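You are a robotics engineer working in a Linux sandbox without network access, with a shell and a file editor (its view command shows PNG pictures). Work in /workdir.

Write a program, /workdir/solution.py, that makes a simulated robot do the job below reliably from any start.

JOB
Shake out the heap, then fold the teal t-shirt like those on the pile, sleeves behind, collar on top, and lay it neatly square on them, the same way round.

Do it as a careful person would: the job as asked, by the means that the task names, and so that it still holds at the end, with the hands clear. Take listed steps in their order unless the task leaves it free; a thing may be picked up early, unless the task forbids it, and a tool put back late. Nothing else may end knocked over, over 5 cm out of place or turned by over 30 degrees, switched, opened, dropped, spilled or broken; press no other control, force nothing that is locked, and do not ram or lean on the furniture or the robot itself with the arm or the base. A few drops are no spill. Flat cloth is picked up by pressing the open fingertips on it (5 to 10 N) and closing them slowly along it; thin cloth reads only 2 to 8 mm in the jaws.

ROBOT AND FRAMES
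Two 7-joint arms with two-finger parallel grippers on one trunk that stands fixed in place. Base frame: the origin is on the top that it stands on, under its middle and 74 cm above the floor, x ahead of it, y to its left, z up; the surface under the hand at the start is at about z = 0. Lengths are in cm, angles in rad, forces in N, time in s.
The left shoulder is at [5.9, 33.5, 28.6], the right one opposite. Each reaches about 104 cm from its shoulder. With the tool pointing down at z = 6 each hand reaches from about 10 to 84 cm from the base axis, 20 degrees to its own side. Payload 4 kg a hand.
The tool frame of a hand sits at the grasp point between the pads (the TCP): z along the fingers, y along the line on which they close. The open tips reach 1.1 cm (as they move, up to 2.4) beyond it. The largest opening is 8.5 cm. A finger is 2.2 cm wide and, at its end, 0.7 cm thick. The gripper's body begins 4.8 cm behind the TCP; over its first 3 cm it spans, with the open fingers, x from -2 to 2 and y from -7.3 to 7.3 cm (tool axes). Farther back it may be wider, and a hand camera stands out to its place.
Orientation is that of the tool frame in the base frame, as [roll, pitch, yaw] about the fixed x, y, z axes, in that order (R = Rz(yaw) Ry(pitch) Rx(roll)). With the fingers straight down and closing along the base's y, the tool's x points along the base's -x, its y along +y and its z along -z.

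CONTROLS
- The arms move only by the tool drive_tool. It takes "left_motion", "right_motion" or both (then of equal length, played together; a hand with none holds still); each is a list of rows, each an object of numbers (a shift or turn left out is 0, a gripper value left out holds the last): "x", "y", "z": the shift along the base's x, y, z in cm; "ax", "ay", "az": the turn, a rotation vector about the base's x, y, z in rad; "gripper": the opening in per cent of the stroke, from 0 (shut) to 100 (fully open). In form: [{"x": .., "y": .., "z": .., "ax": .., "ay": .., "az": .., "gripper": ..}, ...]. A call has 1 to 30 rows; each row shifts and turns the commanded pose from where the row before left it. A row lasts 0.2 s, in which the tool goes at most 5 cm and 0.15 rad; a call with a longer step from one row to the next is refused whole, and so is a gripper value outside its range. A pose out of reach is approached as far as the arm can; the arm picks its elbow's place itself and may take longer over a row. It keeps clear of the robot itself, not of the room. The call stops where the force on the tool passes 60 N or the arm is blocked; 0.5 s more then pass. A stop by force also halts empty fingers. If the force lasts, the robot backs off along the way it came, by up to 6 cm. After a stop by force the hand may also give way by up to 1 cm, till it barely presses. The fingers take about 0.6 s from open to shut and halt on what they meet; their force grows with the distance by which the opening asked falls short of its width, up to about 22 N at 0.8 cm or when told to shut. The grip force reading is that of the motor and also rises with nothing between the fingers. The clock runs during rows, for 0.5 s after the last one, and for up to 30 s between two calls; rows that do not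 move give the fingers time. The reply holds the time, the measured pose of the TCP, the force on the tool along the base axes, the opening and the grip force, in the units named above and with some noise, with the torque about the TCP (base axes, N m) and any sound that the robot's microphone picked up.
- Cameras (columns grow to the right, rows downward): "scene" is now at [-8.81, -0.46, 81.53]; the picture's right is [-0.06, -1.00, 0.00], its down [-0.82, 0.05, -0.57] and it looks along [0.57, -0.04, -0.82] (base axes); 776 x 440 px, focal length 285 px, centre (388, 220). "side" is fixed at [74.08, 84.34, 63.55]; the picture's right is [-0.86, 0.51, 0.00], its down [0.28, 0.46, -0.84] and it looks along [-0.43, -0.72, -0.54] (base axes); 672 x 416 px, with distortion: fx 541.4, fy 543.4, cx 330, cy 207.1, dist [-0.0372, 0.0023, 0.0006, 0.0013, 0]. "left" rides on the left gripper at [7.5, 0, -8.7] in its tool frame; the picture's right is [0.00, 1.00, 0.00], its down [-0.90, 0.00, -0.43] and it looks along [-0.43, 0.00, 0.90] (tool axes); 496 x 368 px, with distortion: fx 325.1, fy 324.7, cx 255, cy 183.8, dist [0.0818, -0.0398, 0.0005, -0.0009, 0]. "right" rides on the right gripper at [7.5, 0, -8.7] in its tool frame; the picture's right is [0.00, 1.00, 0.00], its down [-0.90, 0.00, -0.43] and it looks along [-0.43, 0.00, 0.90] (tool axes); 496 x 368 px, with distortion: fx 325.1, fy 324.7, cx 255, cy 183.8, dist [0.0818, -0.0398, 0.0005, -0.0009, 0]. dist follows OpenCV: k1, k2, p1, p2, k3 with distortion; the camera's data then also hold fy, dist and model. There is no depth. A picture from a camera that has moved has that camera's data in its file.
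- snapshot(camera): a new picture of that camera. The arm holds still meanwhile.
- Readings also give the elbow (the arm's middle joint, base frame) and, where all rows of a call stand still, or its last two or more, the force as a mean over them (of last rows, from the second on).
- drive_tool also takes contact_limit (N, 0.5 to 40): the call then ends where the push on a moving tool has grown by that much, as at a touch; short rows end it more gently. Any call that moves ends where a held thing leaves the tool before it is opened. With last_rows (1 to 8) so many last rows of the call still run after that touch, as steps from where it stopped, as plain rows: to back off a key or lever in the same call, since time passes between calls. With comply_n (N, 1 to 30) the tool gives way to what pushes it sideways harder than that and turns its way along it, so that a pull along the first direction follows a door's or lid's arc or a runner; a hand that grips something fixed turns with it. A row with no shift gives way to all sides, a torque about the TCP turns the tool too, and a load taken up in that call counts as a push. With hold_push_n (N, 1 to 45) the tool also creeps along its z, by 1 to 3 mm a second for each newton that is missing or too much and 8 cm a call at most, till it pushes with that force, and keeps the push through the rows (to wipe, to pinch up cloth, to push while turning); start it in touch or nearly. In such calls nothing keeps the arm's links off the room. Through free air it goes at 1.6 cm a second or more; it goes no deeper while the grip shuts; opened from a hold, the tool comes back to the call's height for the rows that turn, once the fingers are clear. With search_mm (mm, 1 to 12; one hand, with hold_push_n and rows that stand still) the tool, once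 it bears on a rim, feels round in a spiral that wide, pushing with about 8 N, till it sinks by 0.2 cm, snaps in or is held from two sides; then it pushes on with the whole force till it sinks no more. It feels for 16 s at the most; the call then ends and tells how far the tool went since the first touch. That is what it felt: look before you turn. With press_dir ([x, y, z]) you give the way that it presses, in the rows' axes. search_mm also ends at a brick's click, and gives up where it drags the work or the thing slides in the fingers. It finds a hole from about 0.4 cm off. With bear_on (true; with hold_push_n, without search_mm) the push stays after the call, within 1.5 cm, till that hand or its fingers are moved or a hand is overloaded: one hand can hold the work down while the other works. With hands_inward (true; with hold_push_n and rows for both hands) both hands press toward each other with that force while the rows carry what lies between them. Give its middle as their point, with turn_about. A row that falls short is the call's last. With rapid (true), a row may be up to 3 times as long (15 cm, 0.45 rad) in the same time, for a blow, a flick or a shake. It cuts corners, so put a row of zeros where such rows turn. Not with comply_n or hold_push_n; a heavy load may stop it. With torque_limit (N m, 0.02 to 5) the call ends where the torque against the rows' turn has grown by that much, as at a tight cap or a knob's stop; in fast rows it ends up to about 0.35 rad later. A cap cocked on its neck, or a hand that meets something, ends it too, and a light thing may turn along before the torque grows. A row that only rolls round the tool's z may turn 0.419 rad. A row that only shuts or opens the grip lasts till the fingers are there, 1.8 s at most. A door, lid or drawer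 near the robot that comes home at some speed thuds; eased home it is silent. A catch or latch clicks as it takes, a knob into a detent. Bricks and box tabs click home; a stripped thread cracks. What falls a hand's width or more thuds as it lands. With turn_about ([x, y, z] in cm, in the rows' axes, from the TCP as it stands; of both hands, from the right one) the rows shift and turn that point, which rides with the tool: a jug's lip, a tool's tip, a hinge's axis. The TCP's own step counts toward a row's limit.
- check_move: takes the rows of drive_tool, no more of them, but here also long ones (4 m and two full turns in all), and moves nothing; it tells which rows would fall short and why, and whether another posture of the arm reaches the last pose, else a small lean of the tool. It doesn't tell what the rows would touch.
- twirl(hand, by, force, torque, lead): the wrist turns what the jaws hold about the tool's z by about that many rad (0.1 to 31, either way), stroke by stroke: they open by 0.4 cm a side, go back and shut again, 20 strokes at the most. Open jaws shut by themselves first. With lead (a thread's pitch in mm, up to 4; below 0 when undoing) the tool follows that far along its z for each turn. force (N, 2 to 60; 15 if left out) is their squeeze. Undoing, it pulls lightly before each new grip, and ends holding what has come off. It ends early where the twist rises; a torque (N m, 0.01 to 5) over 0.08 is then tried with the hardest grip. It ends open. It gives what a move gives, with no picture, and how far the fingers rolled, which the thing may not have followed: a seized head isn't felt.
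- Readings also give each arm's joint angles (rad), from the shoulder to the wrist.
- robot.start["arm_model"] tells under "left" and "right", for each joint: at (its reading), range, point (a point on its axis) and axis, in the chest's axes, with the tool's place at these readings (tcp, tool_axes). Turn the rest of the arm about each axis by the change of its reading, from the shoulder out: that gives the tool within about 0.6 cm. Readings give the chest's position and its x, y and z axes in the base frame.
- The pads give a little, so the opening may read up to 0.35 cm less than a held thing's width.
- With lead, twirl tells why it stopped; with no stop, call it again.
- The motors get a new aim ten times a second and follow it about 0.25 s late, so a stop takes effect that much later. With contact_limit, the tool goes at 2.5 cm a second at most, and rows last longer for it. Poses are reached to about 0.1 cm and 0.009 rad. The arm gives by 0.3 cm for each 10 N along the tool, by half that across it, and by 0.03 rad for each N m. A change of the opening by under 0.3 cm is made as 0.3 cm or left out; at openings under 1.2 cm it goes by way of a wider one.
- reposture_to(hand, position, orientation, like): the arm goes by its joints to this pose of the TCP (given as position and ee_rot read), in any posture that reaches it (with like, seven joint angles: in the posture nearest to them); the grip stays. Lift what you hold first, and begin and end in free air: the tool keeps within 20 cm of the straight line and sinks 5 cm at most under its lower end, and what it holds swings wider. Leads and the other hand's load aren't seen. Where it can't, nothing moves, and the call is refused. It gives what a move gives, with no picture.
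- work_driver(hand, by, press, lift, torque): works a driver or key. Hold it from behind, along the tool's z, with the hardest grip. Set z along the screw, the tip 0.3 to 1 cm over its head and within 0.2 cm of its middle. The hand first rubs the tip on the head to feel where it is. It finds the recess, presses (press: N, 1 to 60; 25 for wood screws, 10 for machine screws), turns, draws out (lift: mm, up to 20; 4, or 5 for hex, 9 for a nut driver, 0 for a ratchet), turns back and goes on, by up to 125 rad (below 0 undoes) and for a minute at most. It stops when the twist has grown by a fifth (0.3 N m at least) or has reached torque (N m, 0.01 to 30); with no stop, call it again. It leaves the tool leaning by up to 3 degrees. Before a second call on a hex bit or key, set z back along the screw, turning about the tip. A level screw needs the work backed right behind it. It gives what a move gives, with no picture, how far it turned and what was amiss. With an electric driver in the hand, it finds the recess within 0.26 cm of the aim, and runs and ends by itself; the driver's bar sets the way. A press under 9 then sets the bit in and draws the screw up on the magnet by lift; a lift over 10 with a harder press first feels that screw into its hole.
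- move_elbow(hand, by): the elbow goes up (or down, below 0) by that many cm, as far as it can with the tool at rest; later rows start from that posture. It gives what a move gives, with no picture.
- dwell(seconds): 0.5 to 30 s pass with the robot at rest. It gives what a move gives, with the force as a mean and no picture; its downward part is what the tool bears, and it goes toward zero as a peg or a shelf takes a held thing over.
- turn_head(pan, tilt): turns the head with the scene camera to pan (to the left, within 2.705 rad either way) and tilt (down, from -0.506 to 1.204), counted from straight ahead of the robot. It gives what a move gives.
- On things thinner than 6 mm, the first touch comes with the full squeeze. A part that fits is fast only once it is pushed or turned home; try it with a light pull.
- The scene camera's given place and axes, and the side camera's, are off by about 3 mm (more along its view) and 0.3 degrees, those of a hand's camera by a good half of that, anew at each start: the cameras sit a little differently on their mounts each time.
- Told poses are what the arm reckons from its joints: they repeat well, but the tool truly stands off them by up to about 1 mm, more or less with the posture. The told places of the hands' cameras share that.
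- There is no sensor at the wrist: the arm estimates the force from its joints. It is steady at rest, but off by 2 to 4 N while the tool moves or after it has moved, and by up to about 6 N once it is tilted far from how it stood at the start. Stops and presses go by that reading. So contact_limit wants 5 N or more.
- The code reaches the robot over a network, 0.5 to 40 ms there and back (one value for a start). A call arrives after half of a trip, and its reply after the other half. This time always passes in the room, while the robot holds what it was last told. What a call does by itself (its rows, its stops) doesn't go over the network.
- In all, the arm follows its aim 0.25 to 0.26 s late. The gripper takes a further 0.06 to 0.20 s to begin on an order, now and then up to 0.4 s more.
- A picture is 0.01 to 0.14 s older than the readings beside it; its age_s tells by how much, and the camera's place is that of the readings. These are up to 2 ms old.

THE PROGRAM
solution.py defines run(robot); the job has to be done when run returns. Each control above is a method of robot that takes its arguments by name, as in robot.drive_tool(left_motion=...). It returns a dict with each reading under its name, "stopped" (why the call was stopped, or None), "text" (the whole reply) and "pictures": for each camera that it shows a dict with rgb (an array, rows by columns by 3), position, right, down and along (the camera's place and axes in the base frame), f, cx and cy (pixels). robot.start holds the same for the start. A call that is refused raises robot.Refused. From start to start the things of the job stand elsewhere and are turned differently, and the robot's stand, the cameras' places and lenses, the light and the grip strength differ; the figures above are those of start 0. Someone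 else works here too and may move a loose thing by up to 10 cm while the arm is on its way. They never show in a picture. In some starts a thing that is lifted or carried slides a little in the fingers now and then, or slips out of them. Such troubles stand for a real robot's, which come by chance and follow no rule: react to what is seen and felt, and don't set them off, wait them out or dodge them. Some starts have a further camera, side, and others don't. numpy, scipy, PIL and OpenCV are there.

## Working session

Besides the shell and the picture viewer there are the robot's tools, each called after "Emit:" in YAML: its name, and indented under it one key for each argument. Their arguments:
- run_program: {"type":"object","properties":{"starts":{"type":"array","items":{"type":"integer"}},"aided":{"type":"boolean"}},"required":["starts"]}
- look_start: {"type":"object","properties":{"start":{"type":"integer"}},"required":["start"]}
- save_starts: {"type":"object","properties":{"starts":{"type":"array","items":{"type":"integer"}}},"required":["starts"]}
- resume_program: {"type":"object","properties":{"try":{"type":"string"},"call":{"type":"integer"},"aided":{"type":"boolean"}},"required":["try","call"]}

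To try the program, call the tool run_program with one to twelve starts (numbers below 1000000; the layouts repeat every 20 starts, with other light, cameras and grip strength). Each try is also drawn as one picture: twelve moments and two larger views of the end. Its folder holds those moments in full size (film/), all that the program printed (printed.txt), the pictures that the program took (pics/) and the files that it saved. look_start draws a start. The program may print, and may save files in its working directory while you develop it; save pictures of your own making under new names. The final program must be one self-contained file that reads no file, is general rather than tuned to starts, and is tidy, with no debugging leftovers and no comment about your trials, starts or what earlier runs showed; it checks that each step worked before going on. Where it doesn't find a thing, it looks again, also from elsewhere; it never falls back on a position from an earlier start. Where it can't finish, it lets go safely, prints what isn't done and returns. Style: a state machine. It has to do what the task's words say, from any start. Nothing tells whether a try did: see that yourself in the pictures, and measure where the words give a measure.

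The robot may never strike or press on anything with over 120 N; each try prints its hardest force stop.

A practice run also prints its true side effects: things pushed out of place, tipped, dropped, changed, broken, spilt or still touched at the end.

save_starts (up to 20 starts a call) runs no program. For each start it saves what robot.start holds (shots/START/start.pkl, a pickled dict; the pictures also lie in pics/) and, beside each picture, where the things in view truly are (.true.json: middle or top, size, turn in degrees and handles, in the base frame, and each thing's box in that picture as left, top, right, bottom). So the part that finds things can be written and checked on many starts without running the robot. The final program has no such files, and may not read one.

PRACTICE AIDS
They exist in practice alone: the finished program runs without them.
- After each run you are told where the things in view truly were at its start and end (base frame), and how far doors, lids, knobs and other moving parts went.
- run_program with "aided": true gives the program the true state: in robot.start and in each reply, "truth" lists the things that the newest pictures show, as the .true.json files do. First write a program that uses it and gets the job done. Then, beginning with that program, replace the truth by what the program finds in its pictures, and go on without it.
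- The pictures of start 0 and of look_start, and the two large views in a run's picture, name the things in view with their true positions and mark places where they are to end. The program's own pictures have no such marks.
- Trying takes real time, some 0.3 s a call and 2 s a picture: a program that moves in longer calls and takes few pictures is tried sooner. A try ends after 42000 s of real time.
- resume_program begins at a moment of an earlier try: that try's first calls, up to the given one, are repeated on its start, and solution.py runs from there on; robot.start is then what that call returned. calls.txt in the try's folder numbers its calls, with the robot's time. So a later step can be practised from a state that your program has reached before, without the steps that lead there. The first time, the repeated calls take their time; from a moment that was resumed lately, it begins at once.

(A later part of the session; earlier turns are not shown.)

```bash
cd /workdir; cat src/a_geo.py src/d_arms.py
```

```text
"""Shake out a crumpled t-shirt, fold it like those on the pile and lay it on them."""
import itertools
import re

import cv2
import numpy as np
from scipy.optimize import minimize
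from scipy.spatial.transform import Rotation

HANDS = ("left", "right")

# ---------------------------------------------------------------- geometry


def unit(v):
    v = np.asarray(v, float)
    return v / np.maximum(np.linalg.norm(v, axis=-1, keepdims=True), 1e-9)


def heading_of(v):
    v = np.asarray(v, float)
    return np.arctan2(v[..., 1], v[..., 0])


def direction(angle):
    return np.stack([np.cos(angle), np.sin(angle)], -1)


def left_of(v):
    v = np.asarray(v, float)
    return np.stack([-v[..., 1], v[..., 0]], -1)


def wrap(angle):
    return (angle + np.pi) % (2 * np.pi) - np.pi


def turned(points, angle):
    points = np.asarray(points, float)
    return points * np.cos(angle) + left_of(points) * np.sin(angle)


def at_height(xy, z):
    xy = np.asarray(xy, float)
    return np.concatenate([xy, np.broadcast_to(z, xy.shape[:-1])[..., None]], -1)


def length(v):
    return np.linalg.norm(v, axis=-1)


# ---------------------------------------------------------------- arm model
# A hand's pose is [x, y, z, heading, lean_x, lean_y]: the place of the shut fingertips, with the
# tool pointing down and its camera towards the heading, then turned by the level rotation lean.

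SHOULDER = {"left": np.array([6.0, 33.0, 28.6]), "right": np.array([6.0, -33.0, 28.6])}
UPPER_ARM, FOREARM, WRIST_TO_TIP, TCP_TO_TIP = 42.1, 31.4, 33.8, 2.4
CAMERA_ON_HAND, CAMERA_TILT = np.array([7.5, 0.0, -11.1]), 0.445
MAST = np.array([[0.0, 0, 3, 6.5], [2.0, 0, 9, 5.5]]
                + [[-3 - z / 12, 0, z, 4.5] for z in range(14, 71, 7)])


def poses(xy, z, heading=0.0, lean=(0.0, 0.0)):
    xy, lean = np.asarray(xy, float), np.asarray(lean, float)
    columns = np.broadcast_arrays(xy[..., 0], xy[..., 1], z, heading, lean[..., 0], lean[..., 1])
    return np.stack(columns, -1).astype(float)


def shifted(pose, xy=(0.0, 0.0), z=0.0):
    return pose + poses(xy, z)


def lean_towards(xy, angle):
    """The lean that swings the fingers by angle towards the level direction xy."""
    return -left_of(unit(xy)) * np.asarray(angle)[..., None]


def pointing(lean):
    """Where the fingers point at a lean."""
    angle = length(lean)
    return at_height(left_of(unit(lean)) * np.sin(angle)[..., None], -np.cos(angle))


def tool_axes(pose):
    """Rotation matrices of the tool for poses (..., 6)."""
    flat = pose.reshape(-1, 6)
    c, s = np.cos(flat[:, 3]), np.sin(flat[:, 3])
    zero = np.zeros_like(c)
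    down = np.stack([c, s, zero, s, -c, zero, zero, zero, zero - 1], -1).reshape(-1, 3, 3)
    lean = Rotation.from_rotvec(at_height(flat[:, 4:], 0.0)).as_matrix()
    return (lean @ down).reshape(pose.shape[:-1] + (3, 3))


def azimuth(hand, pose):
    return heading_of(pose[..., :2] - SHOULDER[hand][:2])


def elbow_for(hand, wrist):
    """The elbow's highest place for a place of the wrist."""
    shoulder = SHOULDER[hand]
    line = unit(wrist - shoulder)
    span = np.clip(length(wrist - shoulder), 12, UPPER_ARM + FOREARM - 0.1)[..., None]
    along = (span ** 2 + UPPER_ARM ** 2 - FOREARM ** 2) / (2 * span)
    upward = unit(np.array([0, 0, 1.0]) - line * line[..., 2:])
    return shoulder + line * along + upward * np.sqrt(np.maximum(UPPER_ARM ** 2 - along ** 2, 0))


def reaching(hand, pose):
    """Poses in the air lean outward as far as their height and distance demand."""
    extra = np.linspace(0, 1.4, 21)
    leans = pose[..., None, 4:] + lean_towards(direction(azimuth(hand, pose))[..., None, :], extra)
    fingers = pointing(leans)
    wrist = pose[..., None, :3] - WRIST_TO_TIP * fingers
    straight = np.sum(unit(wrist - elbow_for(hand, wrist)) * fingers, -1)
    excess = np.maximum(length(wrist - SHOULDER[hand]) - 70.0, 30 * (np.cos(1.86) - straight))
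    choice = np.where(pose[..., 2] > 5, np.maximum(excess, 0).argmin(-1), 0)
    lean = np.take_along_axis(leans, choice[..., None, None], -2)[..., 0, :]
    return np.concatenate([pose[..., :4], lean], -1)


def in_reach(hand, pose):
    """The pose, moved towards or from the shoulder where the arm would be stretched or folded up."""
    wrist = pose[..., :3] - WRIST_TO_TIP * pointing(pose[..., 4:]) - SHOULDER[hand]
    near, far = (np.sqrt(np.maximum(span ** 2 - wrist[..., 2] ** 2, 0)) for span in (25.5, 72.0))
    out = length(wrist[..., :2])
    return pose + poses(unit(wrist[..., :2]) * (np.clip(out, near, far) - out)[..., None], 0.0)


def finer(path):
    """A path (..., n, 6) with the middles of its stretches added."""
    return np.concatenate([path[..., :1, :], np.stack([(path[..., :-1, :] + path[..., 1:, :]) / 2, path[..., 1:, :]],
                                                      -2).reshape(path.shape[:-2] + (-1, 6))], -2)


def arm_spheres(hand, pose, elbow=None):
    """Spheres (..., n, 4) that cover an arm."""
    shoulder, tip, axes = SHOULDER[hand], pose[..., :3], tool_axes(pose)
    wrist = tip - WRIST_TO_TIP * axes[..., 2]
    elbow = elbow_for(hand, wrist) if elbow is None else elbow
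    parts = [(np.broadcast_to(shoulder * [1, 1, f], tip.shape), 5.2) for f in (0.1, 0.4, 0.7, 1.0)]
    parts += [(shoulder + (elbow - shoulder) * f, 5.2) for f in (0.17, 0.34, 0.5, 0.67, 0.84, 1.0)]
    parts += [(elbow + (wrist - elbow) * f, 4.8) for f in (0.2, 0.4, 0.6, 0.8, 1.0)]
    for x, z, radius in ((0, -27.5, 4.6), (0, -21.5, 4.4), (0, -15.5, 4.2), (0, -9.5, 4.0),
                         (0, -3.5, 2.2), (7.5, -12, 2.8), (5.0, -18.5, 3.6)):
        parts.append((tip + axes[..., 0] * x + axes[..., 2] * z, radius))
    return np.stack([at_height(centre, radius) for centre, radius in parts], -2)


def gap_between(a, b):
    a3, b3 = a[..., :3], b[..., :3]
    square = (np.sum(a3 ** 2, -1)[..., :, None] + np.sum(b3 ** 2, -1)[..., None, :]
              - 2 * a3 @ np.swapaxes(b3, -1, -2))
    return (np.sqrt(np.maximum(square, 0)) - a[..., :, None, 3] - b[..., None, :, 3]).min((-1, -2))


def ease(paths):
    """Least margin, in cm, to the limits of reach, joints and robot along paths {hand: (..., n, 6)}."""
    margins, bodies = [], []
    for hand, path in paths.items():
        axes = tool_axes(path)
        wrist = path[..., :3] - WRIST_TO_TIP * axes[..., 2]
        elbow = elbow_for(hand, wrist)
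        span = length(wrist - SHOULDER[hand])
        fore = np.einsum("...i,...ij->...j", unit(wrist - elbow), axes)
        bend, roll = np.arccos(np.clip(fore[..., 2], -1, 1)), heading_of(fore)
        body = arm_spheres(hand, path, elbow)
        bodies.append(body)
        out = np.minimum(length(wrist[..., :2] - SHOULDER[hand][:2]), length(path[..., :2] - SHOULDER[hand][:2]))
        margins += [span - 24.6, 2 * (72.5 - span), 25 * (2.0 - bend), out - 17.0,
                    15 * (2.95 - np.abs(np.unwrap(roll, axis=-1))),
                    gap_between(body[..., 4:, :], MAST), gap_between(body[..., 15:, :], body[..., :4, :]) - 1]
    if len(bodies) == 2:
        margins.append(gap_between(*bodies) - 2)
    return np.min(np.broadcast_arrays(*margins), axis=(0, -1))


def each_way(tracks, first):
    """The margins and the paths by hand of the ways to run two tracks (..., 2, n, 6), the first with the hand first.

    A track's heading runs along the cloth, so each camera may face either way."""
    hands = (first, HANDS[first == "left"])
    base = [reaching(hand, tracks[..., i, :, :]) for i, hand in enumerate(hands)]
    for flips in itertools.product((0.0, np.pi), repeat=2):
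        paths = {hand: path + poses((0, 0), 0, flip) for hand, path, flip in zip(hands, base, flips)}
        margin = ease(paths)
        for hand, path in paths.items():
            margin = margin - 0.1 * np.abs(wrap(path[..., 3] - azimuth(hand, path))).max(-1)
        yield margin, paths


def best_margin(tracks, firsts=HANDS):
    return np.max([margin for first in firsts for margin, _ in each_way(tracks, first)], axis=0)


def both_hands(tracks, first):
    return max(each_way(tracks, first), key=lambda way: way[0])


# ---------------------------------------------------------------- moving

STEADY, BRISK, FAST, JERK = 3.2, 4.8, 9.0, 14.5      # cm a row
TRAVEL_HEIGHT = 16.0
PRESS = 7.0
LEAST_HOLD = 0.08                                    # the jaws' opening that tells of cloth in them
PARKED = {"left": poses((42, 44), 28, 0.0), "right": poses((42, -44), 28, 0.0)}
PARKED_JOINTS = [-0.3, 0.35, 0.0, 1.7, 0.0, 1.1, 0.3]


class Setback(Exception):
    """A step has not worked; the job goes on from what is seen then."""


def leg(goals=None, speed=BRISK, rows=1, grip=None):
    """A straight stretch to the poses {hand: pose}; grip is an opening for the hands of the move."""
    return goals or {}, speed, rows, grip


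def at(paths, index):
    return {hand: path[index] for hand, path in paths.items()}


def moved(goals, xy=(0.0, 0.0), z=0.0):
    return {hand: shifted(pose, xy, z) for hand, pose in goals.items()}


class Arms:
    """Both arms, with the poses that they were last told."""

    def __init__(self, robot):
        self.robot, self.reading, self.pose = robot, robot.start, {}
        for hand in HANDS:
            roll = self.reading[hand + "_joint angles"][6] * (-1 if hand == "left" else 1)
            place = np.array(self.reading[hand + "_position"])
            self.pose[hand] = poses(place[:2], place[2], azimuth(hand, place) + roll)
            self.pose[hand] = self.measured(hand)

    def measured(self, hand):
        axes = Rotation.from_euler("xyz", self.reading[hand + "_ee_rot"]).as_matrix()
        tip = np.array(self.reading[hand + "_position"]) + TCP_TO_TIP * axes[:, 2]
        lean = lean_towards(axes[:2, 2], np.arctan2(length(axes[:2, 2]), -axes[2, 2]))
        upright = Rotation.from_rotvec(at_height(-lean, 0.0)).apply(axes[:, 0])
        told = self.pose[hand][3]
        return poses(tip[:2], tip[2], told + wrap(heading_of(upright) - told), lean)

    def opening(self, hand):
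        return self.reading[hand + "_grip_width"]

    def drive(self, rows, **options):
        self.reading = self.robot.drive_tool(**{h + "_motion": r for h, r in rows.items()}, **options)
        return self.reading["stopped"]

    def steps(self, start, goal, count):
        """The shifts and turns of count equal steps."""
        way = np.linspace(start, goal, count + 1)
        axes = tool_axes(way)
        turns = Rotation.from_matrix(axes[1:] @ np.swapaxes(axes[:-1], 1, 2)).as_rotvec()
        return np.diff(way[:, :3] - TCP_TO_TIP * axes[..., 2], axis=0), turns

    def rows_for(self, legs, hands):
        """The rows of each hand for legs, the leg that each row belongs to, and the poses at the end."""
        rows, owners, here = {hand: [] for hand in hands}, [], dict(self.pose)
        for number, (goals, speed, count, grip) in enumerate(legs):
            there = {hand: np.array(goals.get(hand, here[hand])) for hand in hands}
            for pose in there.values():
                pose[2] = max(pose[2], 0.0)
            most_turn = 0.145 if speed <= BRISK else 0.3
            while True:
                steps = {hand: self.steps(here[hand], there[hand], count) for hand in hands}
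                excess = max(max(length(shifts).max() / speed, length(turns).max() / most_turn)
                             for shifts, turns in steps.values())
                if excess <= 1:
                    break
                count = max(count + 1, int(count * excess))
            for hand, (shifts, turns) in steps.items():
                for step in np.round(np.c_[shifts, turns], 5):
                    row = dict(zip(("x", "y", "z", "ax", "ay", "az"), map(float, step)))
                    rows[hand].append(row if grip is None else dict(row, gripper=grip))
            owners += [number] * count
            here.update(there)
        return rows, owners, here

    def move(self, *legs, **options):
        """Runs legs, skipping a goal on the way that is out of reach.

        Raises Setback where the arms miss the last goal or are stopped, save by a contact limit."""
        hands = [hand for hand in HANDS if any(hand in goals for goals, *_ in legs)]
        rows, owners, end = self.rows_for(legs, hands)
        rapid = {"rapid": True} if any(speed > BRISK for _, speed, *_ in legs) else {}
        for first in range(0, len(owners), 30):
            stopped = self.drive({hand: r[first:first + 30] for hand, r in rows.items()}, **options, **rapid)
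            short = re.search(r"out of reach[^\n]*?row (\d+)", self.reading["text"])
            if stopped or short:
                break
        self.pose = end
        miss = max(length((self.measured(hand) - end[hand])[:3]) for hand in hands)
        if stopped or short or miss > 2.5:
            self.settle(hands)
        if stopped and "contact_limit" not in options:
            raise Setback(stopped)
        if not stopped and short:
            rest = legs[owners[first + int(short[1]) - 1] + 1:]
            if any(goals for goals, *_ in rest):
                return self.move(*rest, **options)
        if not stopped and miss > 2.5:
            raise Setback("an arm fell short of its goal")
        return stopped

    def settle(self, hands):
        """Takes the measured poses as the told ones."""
        for hand in hands:
            self.pose[hand] = self.measured(hand)

    def unwound(self, paths):
        """The paths with whole turns taken off their headings, so that the last joints can follow."""
        result = {}
        for hand, path in paths.items():
            roll = np.unwrap(path[:, 3] - np.unwrap(azimuth(hand, path)))
            turns = np.round((roll.max() + roll.min()) / (4 * np.pi))
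            result[hand] = path - poses((0, 0), 0, 2 * np.pi * turns)
        return result

    def route(self, goals, height=TRAVEL_HEIGHT, grip=None):
        """Legs that take empty hands over everything on the table to their goals."""
        def raised(hand, pose):
            return in_reach(hand, shifted(pose, z=height - pose[2])) if pose[2] < height else pose

        start = {hand: raised(hand, self.pose[hand]) if hand in goals else self.pose[hand] for hand in HANDS}
        end = dict(start, **{hand: raised(hand, pose) for hand, pose in goals.items()})
        routes = [[start, end]]
        for hand, other in (HANDS, HANDS[::-1]):
            routes.append([start, {hand: end[hand], other: start[other]}, end])
            routes.append([start, {hand: end[hand], other: PARKED[other]}, end])
        routes.append([start, PARKED, end])

        def margin(route):
            return ease({hand: np.concatenate([np.linspace(a[hand], b[hand], 8)
                                               for a, b in zip(route, route[1:])]) for hand in HANDS})

        best = max(routes, key=lambda route: min(margin(route), 1.0) - 0.01 * len(route))
        return [leg(stop, FAST, grip=grip if i else None) for i, stop in enumerate(best)]

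    def travel(self, goals, grip=None):
        self.move(*self.route(goals, grip=grip))

    def park(self):
        """Takes both hands out of the head camera's view, and gives twisted arms their plain posture."""
        try:
            self.travel(PARKED, grip=100)
        except Setback as setback:
            print(f"On the way to the side: {setback}")
        for hand in HANDS:
            twist = abs(self.reading[hand + "_joint angles"][2])
            if twist > 0.8 or length((self.measured(hand) - PARKED[hand])[:4]) > 2.5:
                self.reading = self.robot.reposture_to(
                    hand=hand, position=shifted(PARKED[hand], z=TCP_TO_TIP)[:3].tolist(), like=PARKED_JOINTS,
                    orientation=Rotation.from_matrix(tool_axes(PARKED[hand])).as_euler("xyz").tolist())
                self.pose[hand] = PARKED[hand]
                self.settle([hand])

    def pinch(self, goals, opening, hover=0.7):
        """Presses the open fingertips on the cloth at the goals and closes them slowly."""
        above = moved(goals, z=hover)
        everyone = dict(PARKED, **{hand: in_reach(hand, pose) for hand, pose in moved(above, z=4.0).items()})
        self.move(*self.route(everyone, grip=opening), leg(everyone, FAST), leg(above, 2.1))
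        wait = [{"z": 0.0}] * TUNE["wait"]
        shut = [{"x": 0.01 * (-1) ** i, "gripper": float(max(opening * (1 - i / 4), 0))} for i in range(1, 7)]
        stopped = self.drive({hand: wait + shut for hand in goals}, hold_push_n=TUNE["press"], press_dir=[0, 0, -1])
        self.settle(goals)
        for hand in goals:
            self.pose[hand][2] -= 0.2
        if stopped:
            raise Setback(stopped)
        self.check_hold(goals)

    def check_hold(self, hands):
        for hand in hands:
            if self.opening(hand) < LEAST_HOLD:
                raise Setback(f"the {hand} hand holds no cloth")

    def picture(self, camera):
        picture = dict(self.robot.snapshot(camera=camera)["pictures"][camera])
        spheres = [MAST[:6]]
        for hand in HANDS:
            body = arm_spheres(hand, self.measured(hand), np.array(self.reading[hand + "_elbow"]))
            spheres.append(body[:10] if hand == camera else body)
        picture["free"] = unblocked(picture, np.concatenate(spheres), camera in HANDS)
        return picture

    def overhead(self, points, backs=(-0.05, 0.05, 0.15, 0.25), heights=(40, 46, 52, 58, 64, 70), hands=HANDS):
        """A picture straight down on the points, taken from a little behind them, with the hand that can best."""
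        middle, best = (points.min(0) + points.max(0)) / 2, None
        roll, back, height = (a.ravel() for a in np.meshgrid(np.linspace(-2.2, 2.2, 17), backs, heights))
        for hand in hands:
            other = HANDS[hand == "left"]
            heading = heading_of(middle - SHOULDER[hand][:2]) + roll
            ways = direction(heading)
            camera = middle - (back * height)[:, None] * ways
            options = poses(camera, height, heading, lean_towards(ways, CAMERA_TILT))
            options[:, :3] -= tool_axes(options) @ CAMERA_ON_HAND
            sights = (points - camera[:, None]) / height[:, None, None]
            up, aside = np.sum(sights * ways[:, None], -1), np.abs(np.sum(sights * left_of(ways)[:, None], -1))
            framed = np.min([0.68 - aside, 0.5 - np.abs(up), np.maximum(up + 0.1, 0.28 - aside)], axis=(0, 2))
            wrist = options[:, :2] - WRIST_TO_TIP * pointing(options[:, 4:])[:, :2]
            margin = np.min([ease({hand: options[:, None], other: PARKED[other][None, None]}) - 1.0,
                             0.5 * (length(wrist - SHOULDER[hand][:2]) - 16), 0.5 * framed * height], axis=0)
            margin = np.minimum(margin, 1.5) - 0.2 * np.abs(roll) - 0.03 * height
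            if best is None or margin.max() > best[0]:
                best = margin.max(), hand, options[margin.argmax()]
        self.travel(dict(PARKED, **{best[1]: best[2]}), grip=100)
        return best[1], self.picture(best[1])
```

```bash
cd /workdir; cat src/e_plan.py
```

```text
# ---------------------------------------------------------------- planning
# Tracks are the ways (2, n, 6) of two pinched points, in pattern axes or in those of a lay.
# The last two poses of a track that lays cloth down are those by which the open hand leaves it.

TUNE = dict(side_opening=42, side_inset=0.6, side_lean=0.5, side_extra=0.0, drag=3.0,
            half_opening=45, half_inset=0.8, half_lean=0.4, pack_opening=60, pack_inset=1.2, pack_tilt=0.15,
            pile_lean=0.8, fold_half=10.0, hem_short=1.0, shake=1, press=7.0, wait=1, relax=1.5, smooth="hem")
STROKE = 8.5
GRIP_SPACING = 7.8           # of the hands from the middle line, where they hold an end of the folded shirt
SPLAY = 0.15
LANE = np.array([[-9, 23.0], [9, 23], [9, -31], [-9, -31]])          # the shirt drawn out by one hand
LANE_ENDS = np.array([[0, 21.0], [0, -29]])
SHEET = np.array([[-27, 23.0], [27, 23], [16, -9], [-16, -9]])       # the shirt laid down by its two ends


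class Hold:
    """Two points of the pattern by which the shirt is hung up, and how far it then hangs down."""

    def __init__(self, first, second, depth):
        self.points, self.depth = np.array([first, second]), depth

    def axes(self, side):
        """The points on one side of the pattern, the line through them and the way out of the shirt."""
        points = on_side(self.points, side)
        line = unit(points[1] - points[0])
        return points, line, left_of(line) * np.sign(left_of(line) @ (points[0] - MIDDLE))

    def side_for(self, line, front):
        """The side whose lay puts the front down, for hands along a line and the way that the front faces."""
        _, own_line, out = self.axes(1)
        return int(np.sign((left_of(own_line) @ out) * (left_of(line) @ front)))

    def tracks(self, side, span):
        points, line, out = self.axes(side)
        ends = points.mean(0) + np.outer([-0.5, 0.5], line * span)
        return np.array([lay_track(end, out, self.depth, heading_of(line), TUNE["drag"]) for end in ends])


BY_SIDE = Hold([15.0, 1.4], [19.6, 41.8], 47.0)
BY_HEM = Hold([15.0, 2.2], [-15.0, 2.2], 44.0)


def gathered(opening, inset):
    """How much of an edge a pinch takes between the jaws."""
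    return inset + STROKE * opening / 200


def with_leaving(track, way, by=2.5):
    """The track, and then the poses that draw the open fingers off the cloth along the way."""
    clear = shifted(track[-1], by * way, 1.0)
    return np.r_[track, [clear, shifted(clear * [1, 1, 1, 1, 0.4, 0.4], 0.5 * way, 6.0)]]


def lay_track(end, way, depth, heading, drag):
    """Lays cloth that hangs depth below the hand along the way, so that the hand ends at end."""
    back = np.array([depth + drag, depth + drag, 0.5 * depth + 0.7 * drag, 5.0, 0.0])
    z = np.array([depth + 5.0, depth + 1.0, 0.5 * depth, 3.5, 1.0])
    return with_leaving(poses(end - back[:, None] * way, z, heading), way)


def arc(start, end, floor, lean, heading, sides=0.0):
    """A track over a half circle from start to end; the fingers end up leaning back."""
    turn = np.linspace(0, np.pi, 7)
    way = unit(np.subtract(end, start))
    radius = length(np.subtract(end, start)) / 2
    xy = start + way * radius * (1 - np.cos(turn))[:, None]
    z = 0.85 * radius * np.sin(turn) + floor * np.minimum(turn / 1.0, 1.0)
    return with_leaving(poses(xy, z, heading, lean_towards(-way, lean * turn / np.pi) + sides), way)


def smoothing_tracks(edges=(44.0, 44.0), pull=3.0):
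    """Draws the shoulders away from the hem."""
    return np.array([with_leaving(poses(np.array([[side * 9.5, edge - 0.8], [side * 9.5, edge], [side * 10.0, edge + pull]]),
                                        [0.0, 2.5, 1.2]), np.array([0.0, 1.0]), 1.5)
                     for side, edge in zip((1, -1), edges)])


def side_fold_tracks(side, lean, hem=None, cuff=None, creases=None):
    """Folds one side, with its sleeve, over onto the back."""
    hem = on_side(HEM, side) if hem is None else hem
    cuff = on_side(CUFF, side) if cuff is None else cuff
    creases = (TUNE["fold_half"],) * 2 if creases is None else creases
    opening, inset = TUNE["side_opening"], TUNE["side_inset"]
    tracks = []
    for corner, inward, crease in zip((hem, cuff), ([-side * inset, 1.5], [-side * (inset + 1.2), -0.3]), creases):
        start = corner + inward
        held = side * start[0] - STROKE * opening / 200
        tracks.append(arc(start, [side * (2 * crease - held - TUNE["side_extra"]), start[1]], 1.3, lean, np.pi / 2))
    return np.array(tracks)


def half_fold_tracks(lean, hem=(0.0, 0.0), top=SHIRT_LENGTH, middles=(0.0, 0.0)):
    """Folds the hem up to the shoulders."""
    opening, inset = TUNE["half_opening"], TUNE["half_inset"]
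    end = top - TUNE["hem_short"] - gathered(opening, inset)
    return np.array([arc([middles[0] + side * GRIP_SPACING, edge + inset], [middles[1] + side * GRIP_SPACING, end],
                         1.8, lean, 0.0, lean_towards([-side, 0], SPLAY)) for side, edge in zip((1, -1), hem)])


def lifting_tracks(edges=(SHIRT_LENGTH - 0.6,) * 2, size=23.0, middle=0.0):
    """Lifts the folded shirt by its neck end till it hangs. The outer fingers start lower, on the table."""
    share = np.array([0.0, 0.06, 0.3, 0.7, 0.9])
    rise = np.array([0.0, 0.25, 0.62, 0.93, 1.35])
    tilt = lean_towards([0, -1.0], TUNE["pack_tilt"] * np.array([1, 1, 0.5, 0, 0]))
    return np.array([poses(np.c_[np.full(5, middle + side * GRIP_SPACING), edge - TUNE["pack_inset"] - share * size],
                           rise * size, 0.0, lean_towards([-side, 0], SPLAY) + tilt)
                     for side, edge in zip((1, -1), edges)])


def stacking_tracks(pile, lean, size=23.0, held=3.5):
    """Lays the hanging folded shirt on the pile, from its fold to its collar."""
    free = size - held
    turn = np.array([0.0, 0.0, 0.4, 0.8, 1.2, 1.48])
    along = -size / 2 - 1.5 + (free + 1.5) * np.sin(turn) / np.sin(turn[-1])
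    z = pile.top + 1.5 + free * np.cos(turn) * np.array([1, 1, 0.95, 0.92, 0.92, 1])
    z[0] += 7.0
    collar = direction(pile.collar)
    return np.array([with_leaving(
        poses(pile.middle + along[:, None] * collar + side * GRIP_SPACING * left_of(collar), z, pile.collar + np.pi / 2,
              lean_towards(-collar, lean) + lean_towards(-side * left_of(collar), SPLAY)), collar, 3.5)
        for side in (1, -1)])


def dotted(polygon):
    """Points on and within a polygon."""
    rim = np.concatenate([np.linspace(a, b, int(length(b - a) / 4) + 1, endpoint=False)
                          for a, b in zip(polygon, np.roll(polygon, -1, 0))])
    centre = polygon.mean(0)
    return np.r_[rim, centre + 0.6 * (rim[::2] - centre), [centre]]


def merit(*margins):
    """Margins as one figure, in which the tightest counts most."""
    return -2 * np.log(np.sum(np.exp(-np.array(margins) / 2), axis=0))


class Planner:
    """Chooses where on the free table the shirt is laid."""

    def __init__(self, table, pile):
        distances = np.array([length(PLACES - SHOULDER[hand][:2]) for hand in HANDS]).min(0)
        self.pile_top, self.off_pile = pile.top, -signed_distance(filled(pile.footprint(0.0)))
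        self.room = signed_distance(table & (self.off_pile > 1.5) & (length(PLACES) > 7.5)
                                    & (distances > 6.0) & (distances < 71.0))
        self.lanes = self.places(LANE, [(LANE_ENDS[0], LANE_ENDS[1] + [u, 0]) for u in (-4, 4)])
        self.sheets = self.places(SHEET, [SHEET[:2], SHEET[1:3], SHEET[::3], SHEET[2:]])
        self.first = max(HANDS, key=lambda hand: both_hands(stacking_tracks(pile, TUNE["pile_lean"]), hand)[0])
        flats, clearance = self.roomy(PATTERN, 10, 14)
        self.flats = self.best_of(flats, merit(clearance + 1.0, *self.folding_margins(flats)))

    def clear(self, tracks):
        """How far the fingertips on tracks (..., 2, n, 6) keep off the pile."""
        return np.maximum(sample(self.off_pile, tracks[..., :2]) - 3.0,
                          tracks[..., 2] - self.pile_top - 1.0).min((-1, -2))

    def margin(self, tracks, firsts=HANDS):
        return np.minimum(best_margin(tracks, firsts), self.clear(tracks) + 1.0)

    def places(self, polygon, pairs):
        """Frames for a shape of the shirt, and their merit where it is to be pinched again at pairs of points."""
        frames, clearance = self.roomy(polygon, 15, 50)
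        tracks = [frames.tracks(poses(np.array(pair), 0.0, heading_of(pair[1] - pair[0]))[:, None]) for pair in pairs]
        return self.best_of(frames, merit(clearance, *(self.margin(track) for track in tracks)))

    @staticmethod
    def best_of(frames, merits):
        best = np.argsort(-merits)[:120]
        return Frame(frames.middle[best], frames.neck[best]), merits[best]

    def roomy(self, polygon, step, keep):
        """For each turn, the few frames in which a polygon has the most room, and that room."""
        middles = PLACES[::8, ::8][self.room[::8, ::8] > -30].reshape(-1, 2)
        middles = middles[(middles[:, 0] > 8) & (np.abs(middles[:, 1]) < 45)]
        points, found = dotted(polygon) - MIDDLE, []
        for neck in np.radians(np.arange(0, 360, step)):
            room = sample(self.room, middles[:, None] + turned(points, neck - np.pi / 2))
            clearance = room.min(1) + 0.02 * np.minimum(room, 8).mean(1)
            found += [(*middles[i], neck, clearance[i]) for i in np.argsort(-clearance)[:keep]]
        found = np.array(found)
        found = found[found[:, 3] > min(found[:, 3].max(), 2.0) - 5.0]
        return Frame(found[:, :2], found[:, 2]), found[:, 3]

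    def folding_margins(self, frames):
        for tracks in (side_fold_tracks(1, 0.0), side_fold_tracks(-1, 0.0), half_fold_tracks(0.0)):
            yield self.margin(frames.tracks(tracks[:, [0, 3, 7]]))
        yield self.margin(frames.tracks(lifting_tracks()[:, ::2]), [self.first])

    def lane(self, hand):
        """The path on which one hand draws the hanging shirt out over the table."""
        frames, merits = self.lanes
        paths = frames.tracks(lay_track(MIDDLE, np.array([0.0, 1.0]), 54.0, 0.0, 3.0))
        paths[..., 3] = azimuth(hand, paths)
        paths = reaching(hand, paths)
        margin = ease({hand: finer(paths), HANDS[hand == "left"]: PARKED[HANDS[hand == "left"]][None, None]})
        return paths[merit(merits, margin, self.clear(paths[:, None])).argmax()]

    def two_hand_lay(self, places, tracks, first, now):
        """The best lay at one of the places for hands that are at the poses now, with the hand first on track 0."""
        hands = (first, HANDS[first == "left"])
        tracks = places[0].tracks(tracks)
        line = heading_of(now[hands[1]][:2] - now[hands[0]][:2])
        turn = wrap(heading_of(tracks[:, 1, 0, :2] - tracks[:, 0, 0, :2]) - line)
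        paths = {}
        for i, hand in enumerate(hands):
            tracks[:, i, :, 3] = (now[hand][3] + turn)[:, None]
            paths[hand] = reaching(hand, tracks[:, i])
        whole = {hand: finer(np.concatenate([np.broadcast_to(now[hand], path[:, :1].shape), path[:, [0, 2, 5]]], 1))
                 for hand, path in paths.items()}
        merits = merit(places[1], ease(whole), self.clear(tracks) + 1.0, 10 * (1.9 - np.abs(turn)))
        best = merits.argmax()
        return merits[best], {hand: path[best] for hand, path in paths.items()}, best

    def sheet_lay(self, now):
        """The best lay of the shirt that hangs between its two ends."""
        half = length(now["left"][:2] - now["right"][:2]) / 2
        tracks = np.array([lay_track(MIDDLE + [sign * half, 0], np.array([0.0, 1.0]), 33.0, 0.0, 5.0)
                           for sign in (-1, 1)])
        return max((self.two_hand_lay(self.sheets, tracks, hand, now) for hand in HANDS), key=lambda lay: lay[0])

    def flat_lay(self, hold, now, first, side):
        """The best lay of the shirt that hangs open."""
        return self.two_hand_lay(self.flats, hold.tracks(side, length(now["left"][:2] - now["right"][:2])), first, now)
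```

```bash
cd /workdir; cat src/f_job.py
```

```text
# ---------------------------------------------------------------- the job

HEAD = dict(pan=0.0, tilt=1.0)
MOST_STEPS, MOST_SECONDS = 70, 900.0
FULL_STRETCH = 47.0          # a shirt drawn out this far lies between two opposite corners
CORNER_WAYS = (unit([1.0, -1.0]), unit([1.0, 0.1]))      # in which the hem's and the cuff's corner point


class GiveUp(Exception):
    """The job cannot be finished."""


class Pile:
    """The folded shirts on their board, as measured from above."""

    def __init__(self, middle, collar, size, top, emblem):
        self.middle, self.collar, self.size, self.top, self.emblem = middle, collar, size, top, emblem

    def footprint(self, margin):
        corners = np.array([[1, 1], [1, -1], [-1, -1], [-1, 1]]) * (self.size / 2 + margin)
        return self.middle + turned(corners, self.collar)

    def body(self):
        return np.r_[at_height(self.footprint(1.0), 0.0), at_height(self.footprint(0.8), self.top)]


def emblem_near(view, place, radius):
    """The middle of the whole yellow emblem nearest to a place, or None."""
    found = []
    for part in blobs(morph(view.yellow, cv2.MORPH_CLOSE, 0.25), 18):
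        ring = morph(part, cv2.MORPH_DILATE, 1.5) & ~morph(part, cv2.MORPH_DILATE, 0.75)
        middle = PLACES[part].mean(0)
        if view.teal[ring].mean() > 0.6 and view.seen[ring].all() and length(middle - place) < radius:
            found.append(middle)
    return min(found, key=lambda middle: length(middle - place), default=None)


def cloth_in(view, least_area=60):
    cloth = morph(view.teal, cv2.MORPH_OPEN, 0.25)
    cloth |= view.yellow & morph(cloth, cv2.MORPH_CLOSE, 2.5)
    return blobs(morph(cloth, cv2.MORPH_CLOSE, 0.5), least_area)


class Job:
    """A state machine: each state is a method that returns the next one."""

    def __init__(self, robot):
        self.robot, self.arms, self.matcher = robot, Arms(robot), Matcher()
        self.table = self.pile = self.planner = None
        self.shirt = self.view = self.frame = self.plan = None
        self.last_grip = None
        self.history = []

    def run(self):
        state = self.survey
        while state is not None:
            if len(self.history) >= MOST_STEPS or self.arms.reading["clock"] > MOST_SECONDS:
                raise GiveUp("too many attempts")
            self.history.append(state.__name__)
            try:
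                state = state()
            except (Setback, self.robot.Refused) as setback:
                print(f"{self.history[-1]}: {setback}")
                state = self.let_go

    # ---- looking

    def survey(self):
        """Finds the table and the pile, and plans the use of the table."""
        self.robot.turn_head(**HEAD)
        self.arms.travel(PARKED, grip=100)
        view = View([self.arms.picture("scene")], 0.0)
        self.table = find_table(view)
        if self.table is None:
            raise Setback("the table is not in view")
        wood = is_wood(view.colour) & view.seen & self.table & morph(view.teal, cv2.MORPH_DILATE, 4.0)
        parts = [part for part in cloth_in(view) if (part & self.table).any()]
        if not parts:
            raise Setback("no shirt is in view")
        part = max(parts, key=lambda part: area(wood & ~part & morph(part, cv2.MORPH_DILATE, 4.0)))
        self.pile = self.measure_pile(0.95 * PLACES[part].mean(0))
        self.planner = Planner(self.table, self.pile)
        return self.inspect

    def measure_pile(self, place):
        """Measures the pile from two places above it."""
        hand, picture = self.arms.overhead(place + 16.0 * direction(np.arange(8) * np.pi / 4), heights=[50])
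        here, other = self.arms.pose[hand], HANDS[hand == "left"]
        beside = [shifted(here, 15.0 * direction(here[3] + turn)) for turn in (-1.6, 1.6)]
        self.arms.move(leg({hand: max(beside, key=lambda p: ease({hand: p[None], other: PARKED[other][None]}))}, FAST))
        pictures, sights = [self.arms.picture(hand), picture], []
        for picture in pictures:
            emblem = emblem_near(View([picture], 0.0), place, 25.0)
            if emblem is None:
                raise Setback("the pile is not where it seemed to be")
            sights.append((emblem, (picture["position"][:2] - emblem) / picture["position"][2]))
        apart, closing = sights[0][0] - sights[1][0], sights[1][1] - sights[0][1]
        top = float(apart @ closing / (closing @ closing))
        emblem = sights[1][0] + top * sights[1][1]
        view = View(pictures[1:], top - 0.6)
        part = next((part for part in cloth_in(view, 300) if sample(part, emblem)), None)
        if part is None or not 1.0 < top < 15.0:
            raise Setback("the pile cannot be measured")
        middle, angle, size = rectangle(filled(hull(outline(part))))
        quarter = max(range(4), key=lambda k: direction(angle + k * np.pi / 2) @ (middle - emblem))
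        return Pile(middle, angle + quarter * np.pi / 2, size[::-1] if quarter % 2 else size, top, emblem)

    def see_shirt(self, pictures, height):
        self.view = View([without(picture, self.pile.body()) for picture in pictures], height)
        near = morph(self.table, cv2.MORPH_DILATE, 2.0)
        parts = [part for part in cloth_in(self.view) if area(part & near) > 0.5 * area(part)]
        self.shirt = parts[0] if parts else None
        return self.shirt is not None

    def look_down(self, part, level):
        """Sees a part of the pattern from straight above."""
        if not self.see_shirt([self.arms.overhead(self.frame.to_table(part))[1]], level):
            raise Setback("the shirt is not where it was left")

    def inspect(self):
        """Looks at the shirt on the table and chooses how to open it further."""
        self.arms.travel(PARKED, grip=100)
        if not self.see_shirt([self.arms.picture("scene")], 0.6):
            raise Setback("the shirt is not in view")
        shaken = "shake" in self.history
        if shaken and area(self.shirt) > 0.45 * cv2.contourArea(PATTERN.astype(np.float32)):
            flat = self.matcher.fit(self.shirt, self.view.seen, True)[0]
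            if self.ready_to_fold(flat):
                self.frame = flat.frame
                return self.fold_sides
            fits = sorted([flat] + self.matcher.fit(self.shirt, self.view.seen, False), key=lambda fit: fit.cost)
            self.plan = self.side_to_lift(fits)
            if self.plan:
                return self.spread
        if shaken and longest_way(self.shirt)[1] > FULL_STRETCH and self.history[-2] == "shake":
            return self.stretch
        return self.shake

    def corners(self, fit, side, radius):
        """The hem's and the cuff's corner of one side as the outline shows them, each or None."""
        rim = outline(self.shirt)
        return [corner_near(rim, *fit.locate(on_side(point, side), on_side(way, side)), radius)
                for point, way in zip((HEM, CUFF), CORNER_WAYS)]

    def ready_to_fold(self, flat):
        whole = all(corner is not None for side in (1, -1) for corner in self.corners(flat, side, 4.0))
        face_up = area(self.view.yellow & morph(self.shirt, cv2.MORPH_ERODE, 2.0)) > 5
        return (whole and flat.overlap > 0.9 and not face_up
                and min(self.planner.folding_margins(flat.frame)) > -2.0)

    def side_to_lift(self, fits):
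        """The best way to pinch the hem's and the cuff's corner of one side, or None."""
        fit, options = fits[0], []
        if fit.overlap < 0.82:
            return None
        for side in (1, -1):
            corners = self.corners(fit, side, 6.5)
            points = [on_side(point, side) for point in (HEM, CUFF)]
            if any(corner is None for corner in corners) or any(
                    fit.cover(point) > -2.5 and abs(fit.beyond_fold(point)) > 3.5 for point in points):
                continue
            line, grips, doubt = side_grips(side)[2], [], 0.0
            inward = side * left_of(line) * TUNE["spread_inset"]
            for point, corner, inset in zip(points, corners, (inward + 1.6 * line, inward * 2 - 0.8 * line)):
                place, (along, inset) = fit.locate(point, [line, inset])
                grips.append(poses(corner + inset, 0.0, heading_of(along)))
                doubt += length(place - corner)
            for margin, paths, first in self.ways_to_hang(grips, 34.0, HANG_DEPTH + 6):
                laying = min(self.planner.flat_lay(at(paths, -1), first, face)[0] for face in (1, -1))
                options.append((min(margin, 1.0) + laying - 0.3 * doubt, paths, first))
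        return max(options, key=lambda option: option[0])[1:] if options else None

    def ways_to_hang(self, grips, span, height):
        """Paths from two pinches to the shirt hanging across in front of the robot, for either hand first."""
        show = np.array([44.0, 0.0])
        line = grips[1][:2] - grips[0][:2]
        span = min(span, length(line) + 6.0) if span > length(line) else span
        for first in HANDS:
            goal = np.pi / 2 * (-1 if first == "left" else 1)
            turn = wrap(goal - heading_of(line))
            share, tracks = np.array([0.0, 0.0, 0.5, 1.0]), []
            for sign, grip in zip((-1, 1), grips):
                middle = grips[0][:2] + line / 2
                halves = (length(line) + (span - 2.0 - length(line)) * share) / 2
                xy = (middle + (show - middle) * share[:, None]
                      + sign * halves[:, None] * direction(heading_of(line) + turn * share))
                twist = wrap(heading_of(line) - grip[3]) + turn
                tracks.append(poses(xy, [0.0, 6.0, 0.6 * height, height], grip[3] + twist * share))
            for margin, paths in each_way(np.array(tracks), first):
                margin = min(margin, 10 * (2.0 - abs(turn)))
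                if margin > -2.0:
                    yield margin, self.arms.unwound(paths), first

    # ---- opening the shirt

    def shaking(self, goals, strokes, depth):
        down = moved(goals, z=-depth)
        return [leg(rows=1)] + [leg(down, JERK), leg(goals, JERK)] * strokes

    def leave(self, goals, way, opening=45):
        """Legs that let go of laid cloth and draw the fingers off it along the way."""
        return [leg(goals, grip=opening), leg(moved(goals, 2.5 * way, 1.0), 1.5),
                leg(moved(goals, 5.0 * way, 8.0))]

    def shake(self):
        """Takes the shirt by one end, shakes it and draws it out over the table."""
        way, _ = longest_way(self.shirt)
        ends = [tip_of(self.shirt, way), tip_of(self.shirt, -way)]
        ends += [tip_of(self.shirt, direction(angle)) for angle in np.arange(0, 6.2, np.pi / 6)]
        middle, options = PLACES[self.shirt].mean(0), []
        for tip, outward in ends:
            for hand, other in (HANDS, HANDS[::-1]):
                for flip in (0.0, np.pi):
                    grip = poses(tip - 1.8 * outward, 0.0, heading_of(outward) + flip)
                    grip[3] = azimuth(hand, grip) + wrap(grip[3] - azimuth(hand, grip))
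                    margin = min(ease({hand: grip[None], other: PARKED[other][None]}),
                                 sample(self.planner.room, grip[:2]) + 2.0)
                    if self.last_grip is None:
                        worth = length(tip - middle) - 0.8 * length(tip - SHOULDER[hand][:2] * [-1.5, 0]) * 0.3
                    else:
                        worth = length(tip - self.last_grip)
                    options.append((worth + 5 * min(margin - 1.0, 0.0) + 0.05 * margin, hand, grip))
        _, hand, grip = max(options, key=lambda option: option[0])
        self.last_grip = grip[:2]
        self.arms.pinch({hand: grip}, 55, hover=1.6)
        path = self.planner.lane(hand)
        high = reaching(hand, poses(0.5 * (path[0, :2] + path[2, :2]), 66.0, path[1, 3]))
        self.arms.move(leg({hand: shifted(grip, z=18.0)}, FAST), leg({hand: high}, FAST),
                       *self.shaking({hand: high}, 2, 10.0), leg({hand: path[0]}, FAST))
        self.arms.check_hold([hand])
        self.arms.move(*[leg({hand: pose}, 7.0) for pose in path[1:]],
                       *self.leave({hand: path[-1]}, unit(path[-1, :2] - path[0, :2]), 70))
        self.last_grip = path[-1, :2]
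        return self.inspect

    def hang(self, paths, slack, opening, hover):
        """Pinches the shirt with both hands, lifts it, pulls it just taut and shakes it."""
        self.arms.pinch(at(paths, 0), opening, hover)
        self.arms.move(*[leg(at(paths, i), FAST if i > 1 else BRISK) for i in (1, 2, 3)])
        self.arms.check_hold(HANDS)
        self.pull_taut(slack)

    def pull_taut(self, slack):
        def apart(by):
            line = unit(self.arms.pose["left"][:2] - self.arms.pose["right"][:2])
            return {hand: shifted(self.arms.pose[hand], sign * by / 2 * line) for hand, sign in zip(HANDS, (1, -1))}

        self.arms.move(leg(apart(slack), 0.5), contact_limit=6.0)
        self.arms.check_hold(HANDS)
        eased = apart(-1.2)
        self.arms.move(leg(eased), *self.shaking(eased, TUNE["shake"], 7.0), leg(rows=1))
        self.arms.check_hold(HANDS)

    def span(self):
        return length(self.arms.pose["left"][:2] - self.arms.pose["right"][:2])

    def lay(self, paths, speed):
        way = unit(paths["left"][-1, :2] - paths["left"][0, :2])
        self.arms.move(leg(at(paths, 0)), leg(rows=2), *[leg(at(paths, i), speed) for i in (1, 2, 3)],
                       leg(at(paths, 4), STEADY))
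        self.arms.check_hold(HANDS)
        self.arms.move(*self.leave(at(paths, 4), way))

    def stretch(self):
        """Lifts the drawn-out shirt by both ends and lays it down, which leaves it folded just once."""
        way, _ = longest_way(self.shirt)
        grips = []
        for sign in (-1, 1):
            tip, outward = tip_of(self.shirt, sign * way)
            grips.append(poses(tip - 2.2 * outward, 0.0, heading_of(sign * outward)))
        chord = length(grips[1][:2] - grips[0][:2])
        options = [(min(margin, 1.0) + self.planner.diagonal_lay(at(paths, -1))[0], paths)
                   for margin, paths, _ in self.ways_to_hang(grips, chord, 44.0)]
        if not options:
            return self.shake
        self.hang(max(options, key=lambda option: option[0])[1], max(57.0 - chord, 4.0), 50, 1.2)
        paths = self.planner.diagonal_lay(self.arms.pose)[1]
        self.lay(paths, BRISK)
        self.last_grip = (paths["left"][-1, :2] + paths["right"][-1, :2]) / 2
        return self.inspect

    def spread(self):
        """Lifts the shirt by one side, so that it hangs open, and lays it flat, face down."""
        paths, first = self.plan
        self.hang(paths, 10.0, TUNE["spread_opening"], 0.8)
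        hem, cuff = self.arms.pose[first], self.arms.pose[HANDS[first == "left"]]
        line = unit(cuff[:2] - hem[:2])
        along, depth = np.meshgrid(np.arange(6, self.span(), 0.25), np.arange(8, 40, 0.25))
        colour, seen = resample(self.arms.picture("scene"), at_height(hem[:2] + along[..., None] * line, hem[2] - depth))
        near_side = left_of(line) * np.sign(-left_of(line) @ hem[:2])
        cloth = morph(is_teal(colour), cv2.MORPH_CLOSE, 3.0)
        front = near_side if area(is_yellow(colour) & seen & cloth) > 4.0 else -near_side
        side = 1 if front @ left_of(line) < 0 else -1
        paths = self.planner.flat_lay(self.arms.pose, first, side)[1]
        self.lay(paths, BRISK)
        self.last_grip = (paths["left"][-1, :2] + paths["right"][-1, :2]) / 2
        return self.inspect

    # ---- folding

    def fold(self, tracks_for, lean, opening):
        """Runs the easiest version of a fold and lets go."""
        options = [both_hands(self.frame.tracks(tracks_for(angle)), first)
                   for angle in (lean, lean / 2, 0.0) for first in HANDS]
        margin, paths = max(options, key=lambda option: min(option[0], 0.5))
        paths = self.arms.unwound(paths)
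        self.arms.pinch(at(paths, 0), opening)
        self.arms.move(*[leg(at(paths, i), STEADY) for i in range(1, 7)])
        self.arms.check_hold(HANDS)
        way = unit(paths["left"][-1, :2] - paths["left"][0, :2])
        self.arms.move(*self.leave(at(paths, -1), way, 38))

    def fold_sides(self):
        """Folds both sides with their sleeves onto the back."""
        self.look_down(dotted(PATTERN), 0.4)
        flat = self.matcher.fit(self.shirt, self.view.seen, True)[0]
        self.frame = flat.frame
        corners = {side: self.corners(flat, side, 4.5) for side in (1, -1)}
        if any(corner is None for pair in corners.values() for corner in pair):
            raise Setback("a corner of the shirt is not flat")
        for side in (1, -1):
            if side == -1:
                self.look_down(dotted(PATTERN), 0.4)
                seen = self.corners(flat, side, 5.0)
                corners[side] = [a if a is not None else b for a, b in zip(seen, corners[side])]
            hem, cuff = (self.frame.to_pattern(corner) for corner in corners[side])
            self.fold(lambda lean: side_fold_tracks(side, lean, hem, cuff), TUNE["side_lean"], TUNE["side_opening"])
        return self.fold_half

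    def edges(self):
        """The shirt's outline and its filling in pattern axes."""
        return self.frame.to_pattern(outline(self.shirt)), self.frame.to_pattern(PLACES[self.shirt])

    def fold_half(self):
        """Folds the hem up to the shoulders."""
        self.look_down(dotted(np.clip(PATTERN, [-12, -9], [12, 99])), 0.6)
        rim, points = self.edges()
        low = points[points[:, 1] < 10, 0]
        middle = np.mean(np.percentile(low, [2, 98]))
        hem = [np.min(rim[np.abs(rim[:, 0] - middle - side * GRIP_SPACING) < 1.0, 1], initial=9.0) for side in (1, -1)]
        top = np.percentile(rim[:, 1], 97)
        self.fold(lambda lean: half_fold_tracks(lean, hem, top, middle), TUNE["half_lean"], TUNE["half_opening"])
        return self.stack

    def stack(self):
        """Lifts the folded shirt by its neck end and lays it, turned over, on the pile."""
        self.pile = self.measure_pile(self.pile.middle)
        self.look_down(dotted(np.clip(PATTERN, [-13, 19], [13, 99])), 1.0)
        rim, points = self.edges()
        low, high = np.percentile(points, [1, 99], axis=0)
        middle, size = (low[0] + high[0]) / 2, high[1] - low[1] + 0.5
        edges = [np.max(rim[np.abs(rim[:, 0] - middle - side * GRIP_SPACING) < 1.0, 1], initial=30.0) for side in (1, -1)]
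        first = self.planner.first
        held = gathered(TUNE["pack_opening"], TUNE["pack_inset"])
        lifting = self.frame.tracks(lifting_tracks(edges, size, middle))
        options = []
        for lean in TUNE["pile_lean"] + np.array([0.0, 0.2, -0.2, -0.4]):
            laying = stacking_tracks(self.pile, lean, size, held)
            turn = wrap(laying[0, 0, 3] - lifting[0, 0, 3])
            laying[..., 3] = lifting[0, 0, 3] + turn
            ends = lifting[:, -1], laying[:, 0]
            between = (ends[0] + ends[1]) / 2
            between[:, :2] = between[:, :2].mean(0) + turned(ends[0][:, :2] - ends[0][:, :2].mean(0), turn / 2)
            options.append(both_hands(np.concatenate([lifting, between[:, None], laying], 1), first))
        margin, paths = max(options, key=lambda option: min(option[0], 0.5))
        paths = self.arms.unwound(paths)
        self.arms.pinch(at(paths, 0), TUNE["pack_opening"], 1.3)
        self.arms.move(*[leg(at(paths, i), STEADY) for i in range(1, 5)])
        self.arms.check_hold(HANDS)
        self.arms.move(*[leg(at(paths, i), STEADY) for i in (5, 6)], leg(rows=2))
        self.arms.check_hold(HANDS)
        self.arms.move(*[leg(at(paths, i), STEADY) for i in range(7, 12)])
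        self.arms.check_hold(HANDS)
        self.arms.move(*self.leave(at(paths, -1), direction(self.pile.collar), 40))
        return self.check_stack

    def check_stack(self):
        self.arms.overhead(self.pile.footprint(4.0))
        self.arms.travel(PARKED)
        return None

    # ---- after a setback

    def let_go(self):
        """Puts down whatever is still held and clears the hands."""
        self.arms.settle(HANDS)
        holding = [hand for hand in HANDS if LEAST_HOLD < self.arms.opening(hand) < 2.0]
        if holding and self.planner:
            hand = holding[0]
            other = HANDS[hand == "left"]
            if self.arms.pose[hand][2] > 8.0:
                self.arms.move(leg({other: self.arms.pose[other]}, grip=100))
                self.arms.travel({other: PARKED[other]})
                path = self.planner.lane(hand)
                self.arms.move(*[leg({hand: pose}, 7.0) for pose in path])
                self.last_grip = path[-1, :2]
        self.arms.move(leg(moved(self.arms.pose, z=0.5), grip=60), leg(rows=1, grip=60),
                       leg(moved(self.arms.pose, z=6.0)))
        return self.inspect if self.planner else self.survey


def run(robot):
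    job = Job(robot)
    try:
        job.run()
    except GiveUp as reason:
        print(f"The shirt is not folded and on the pile: {reason}.")
```

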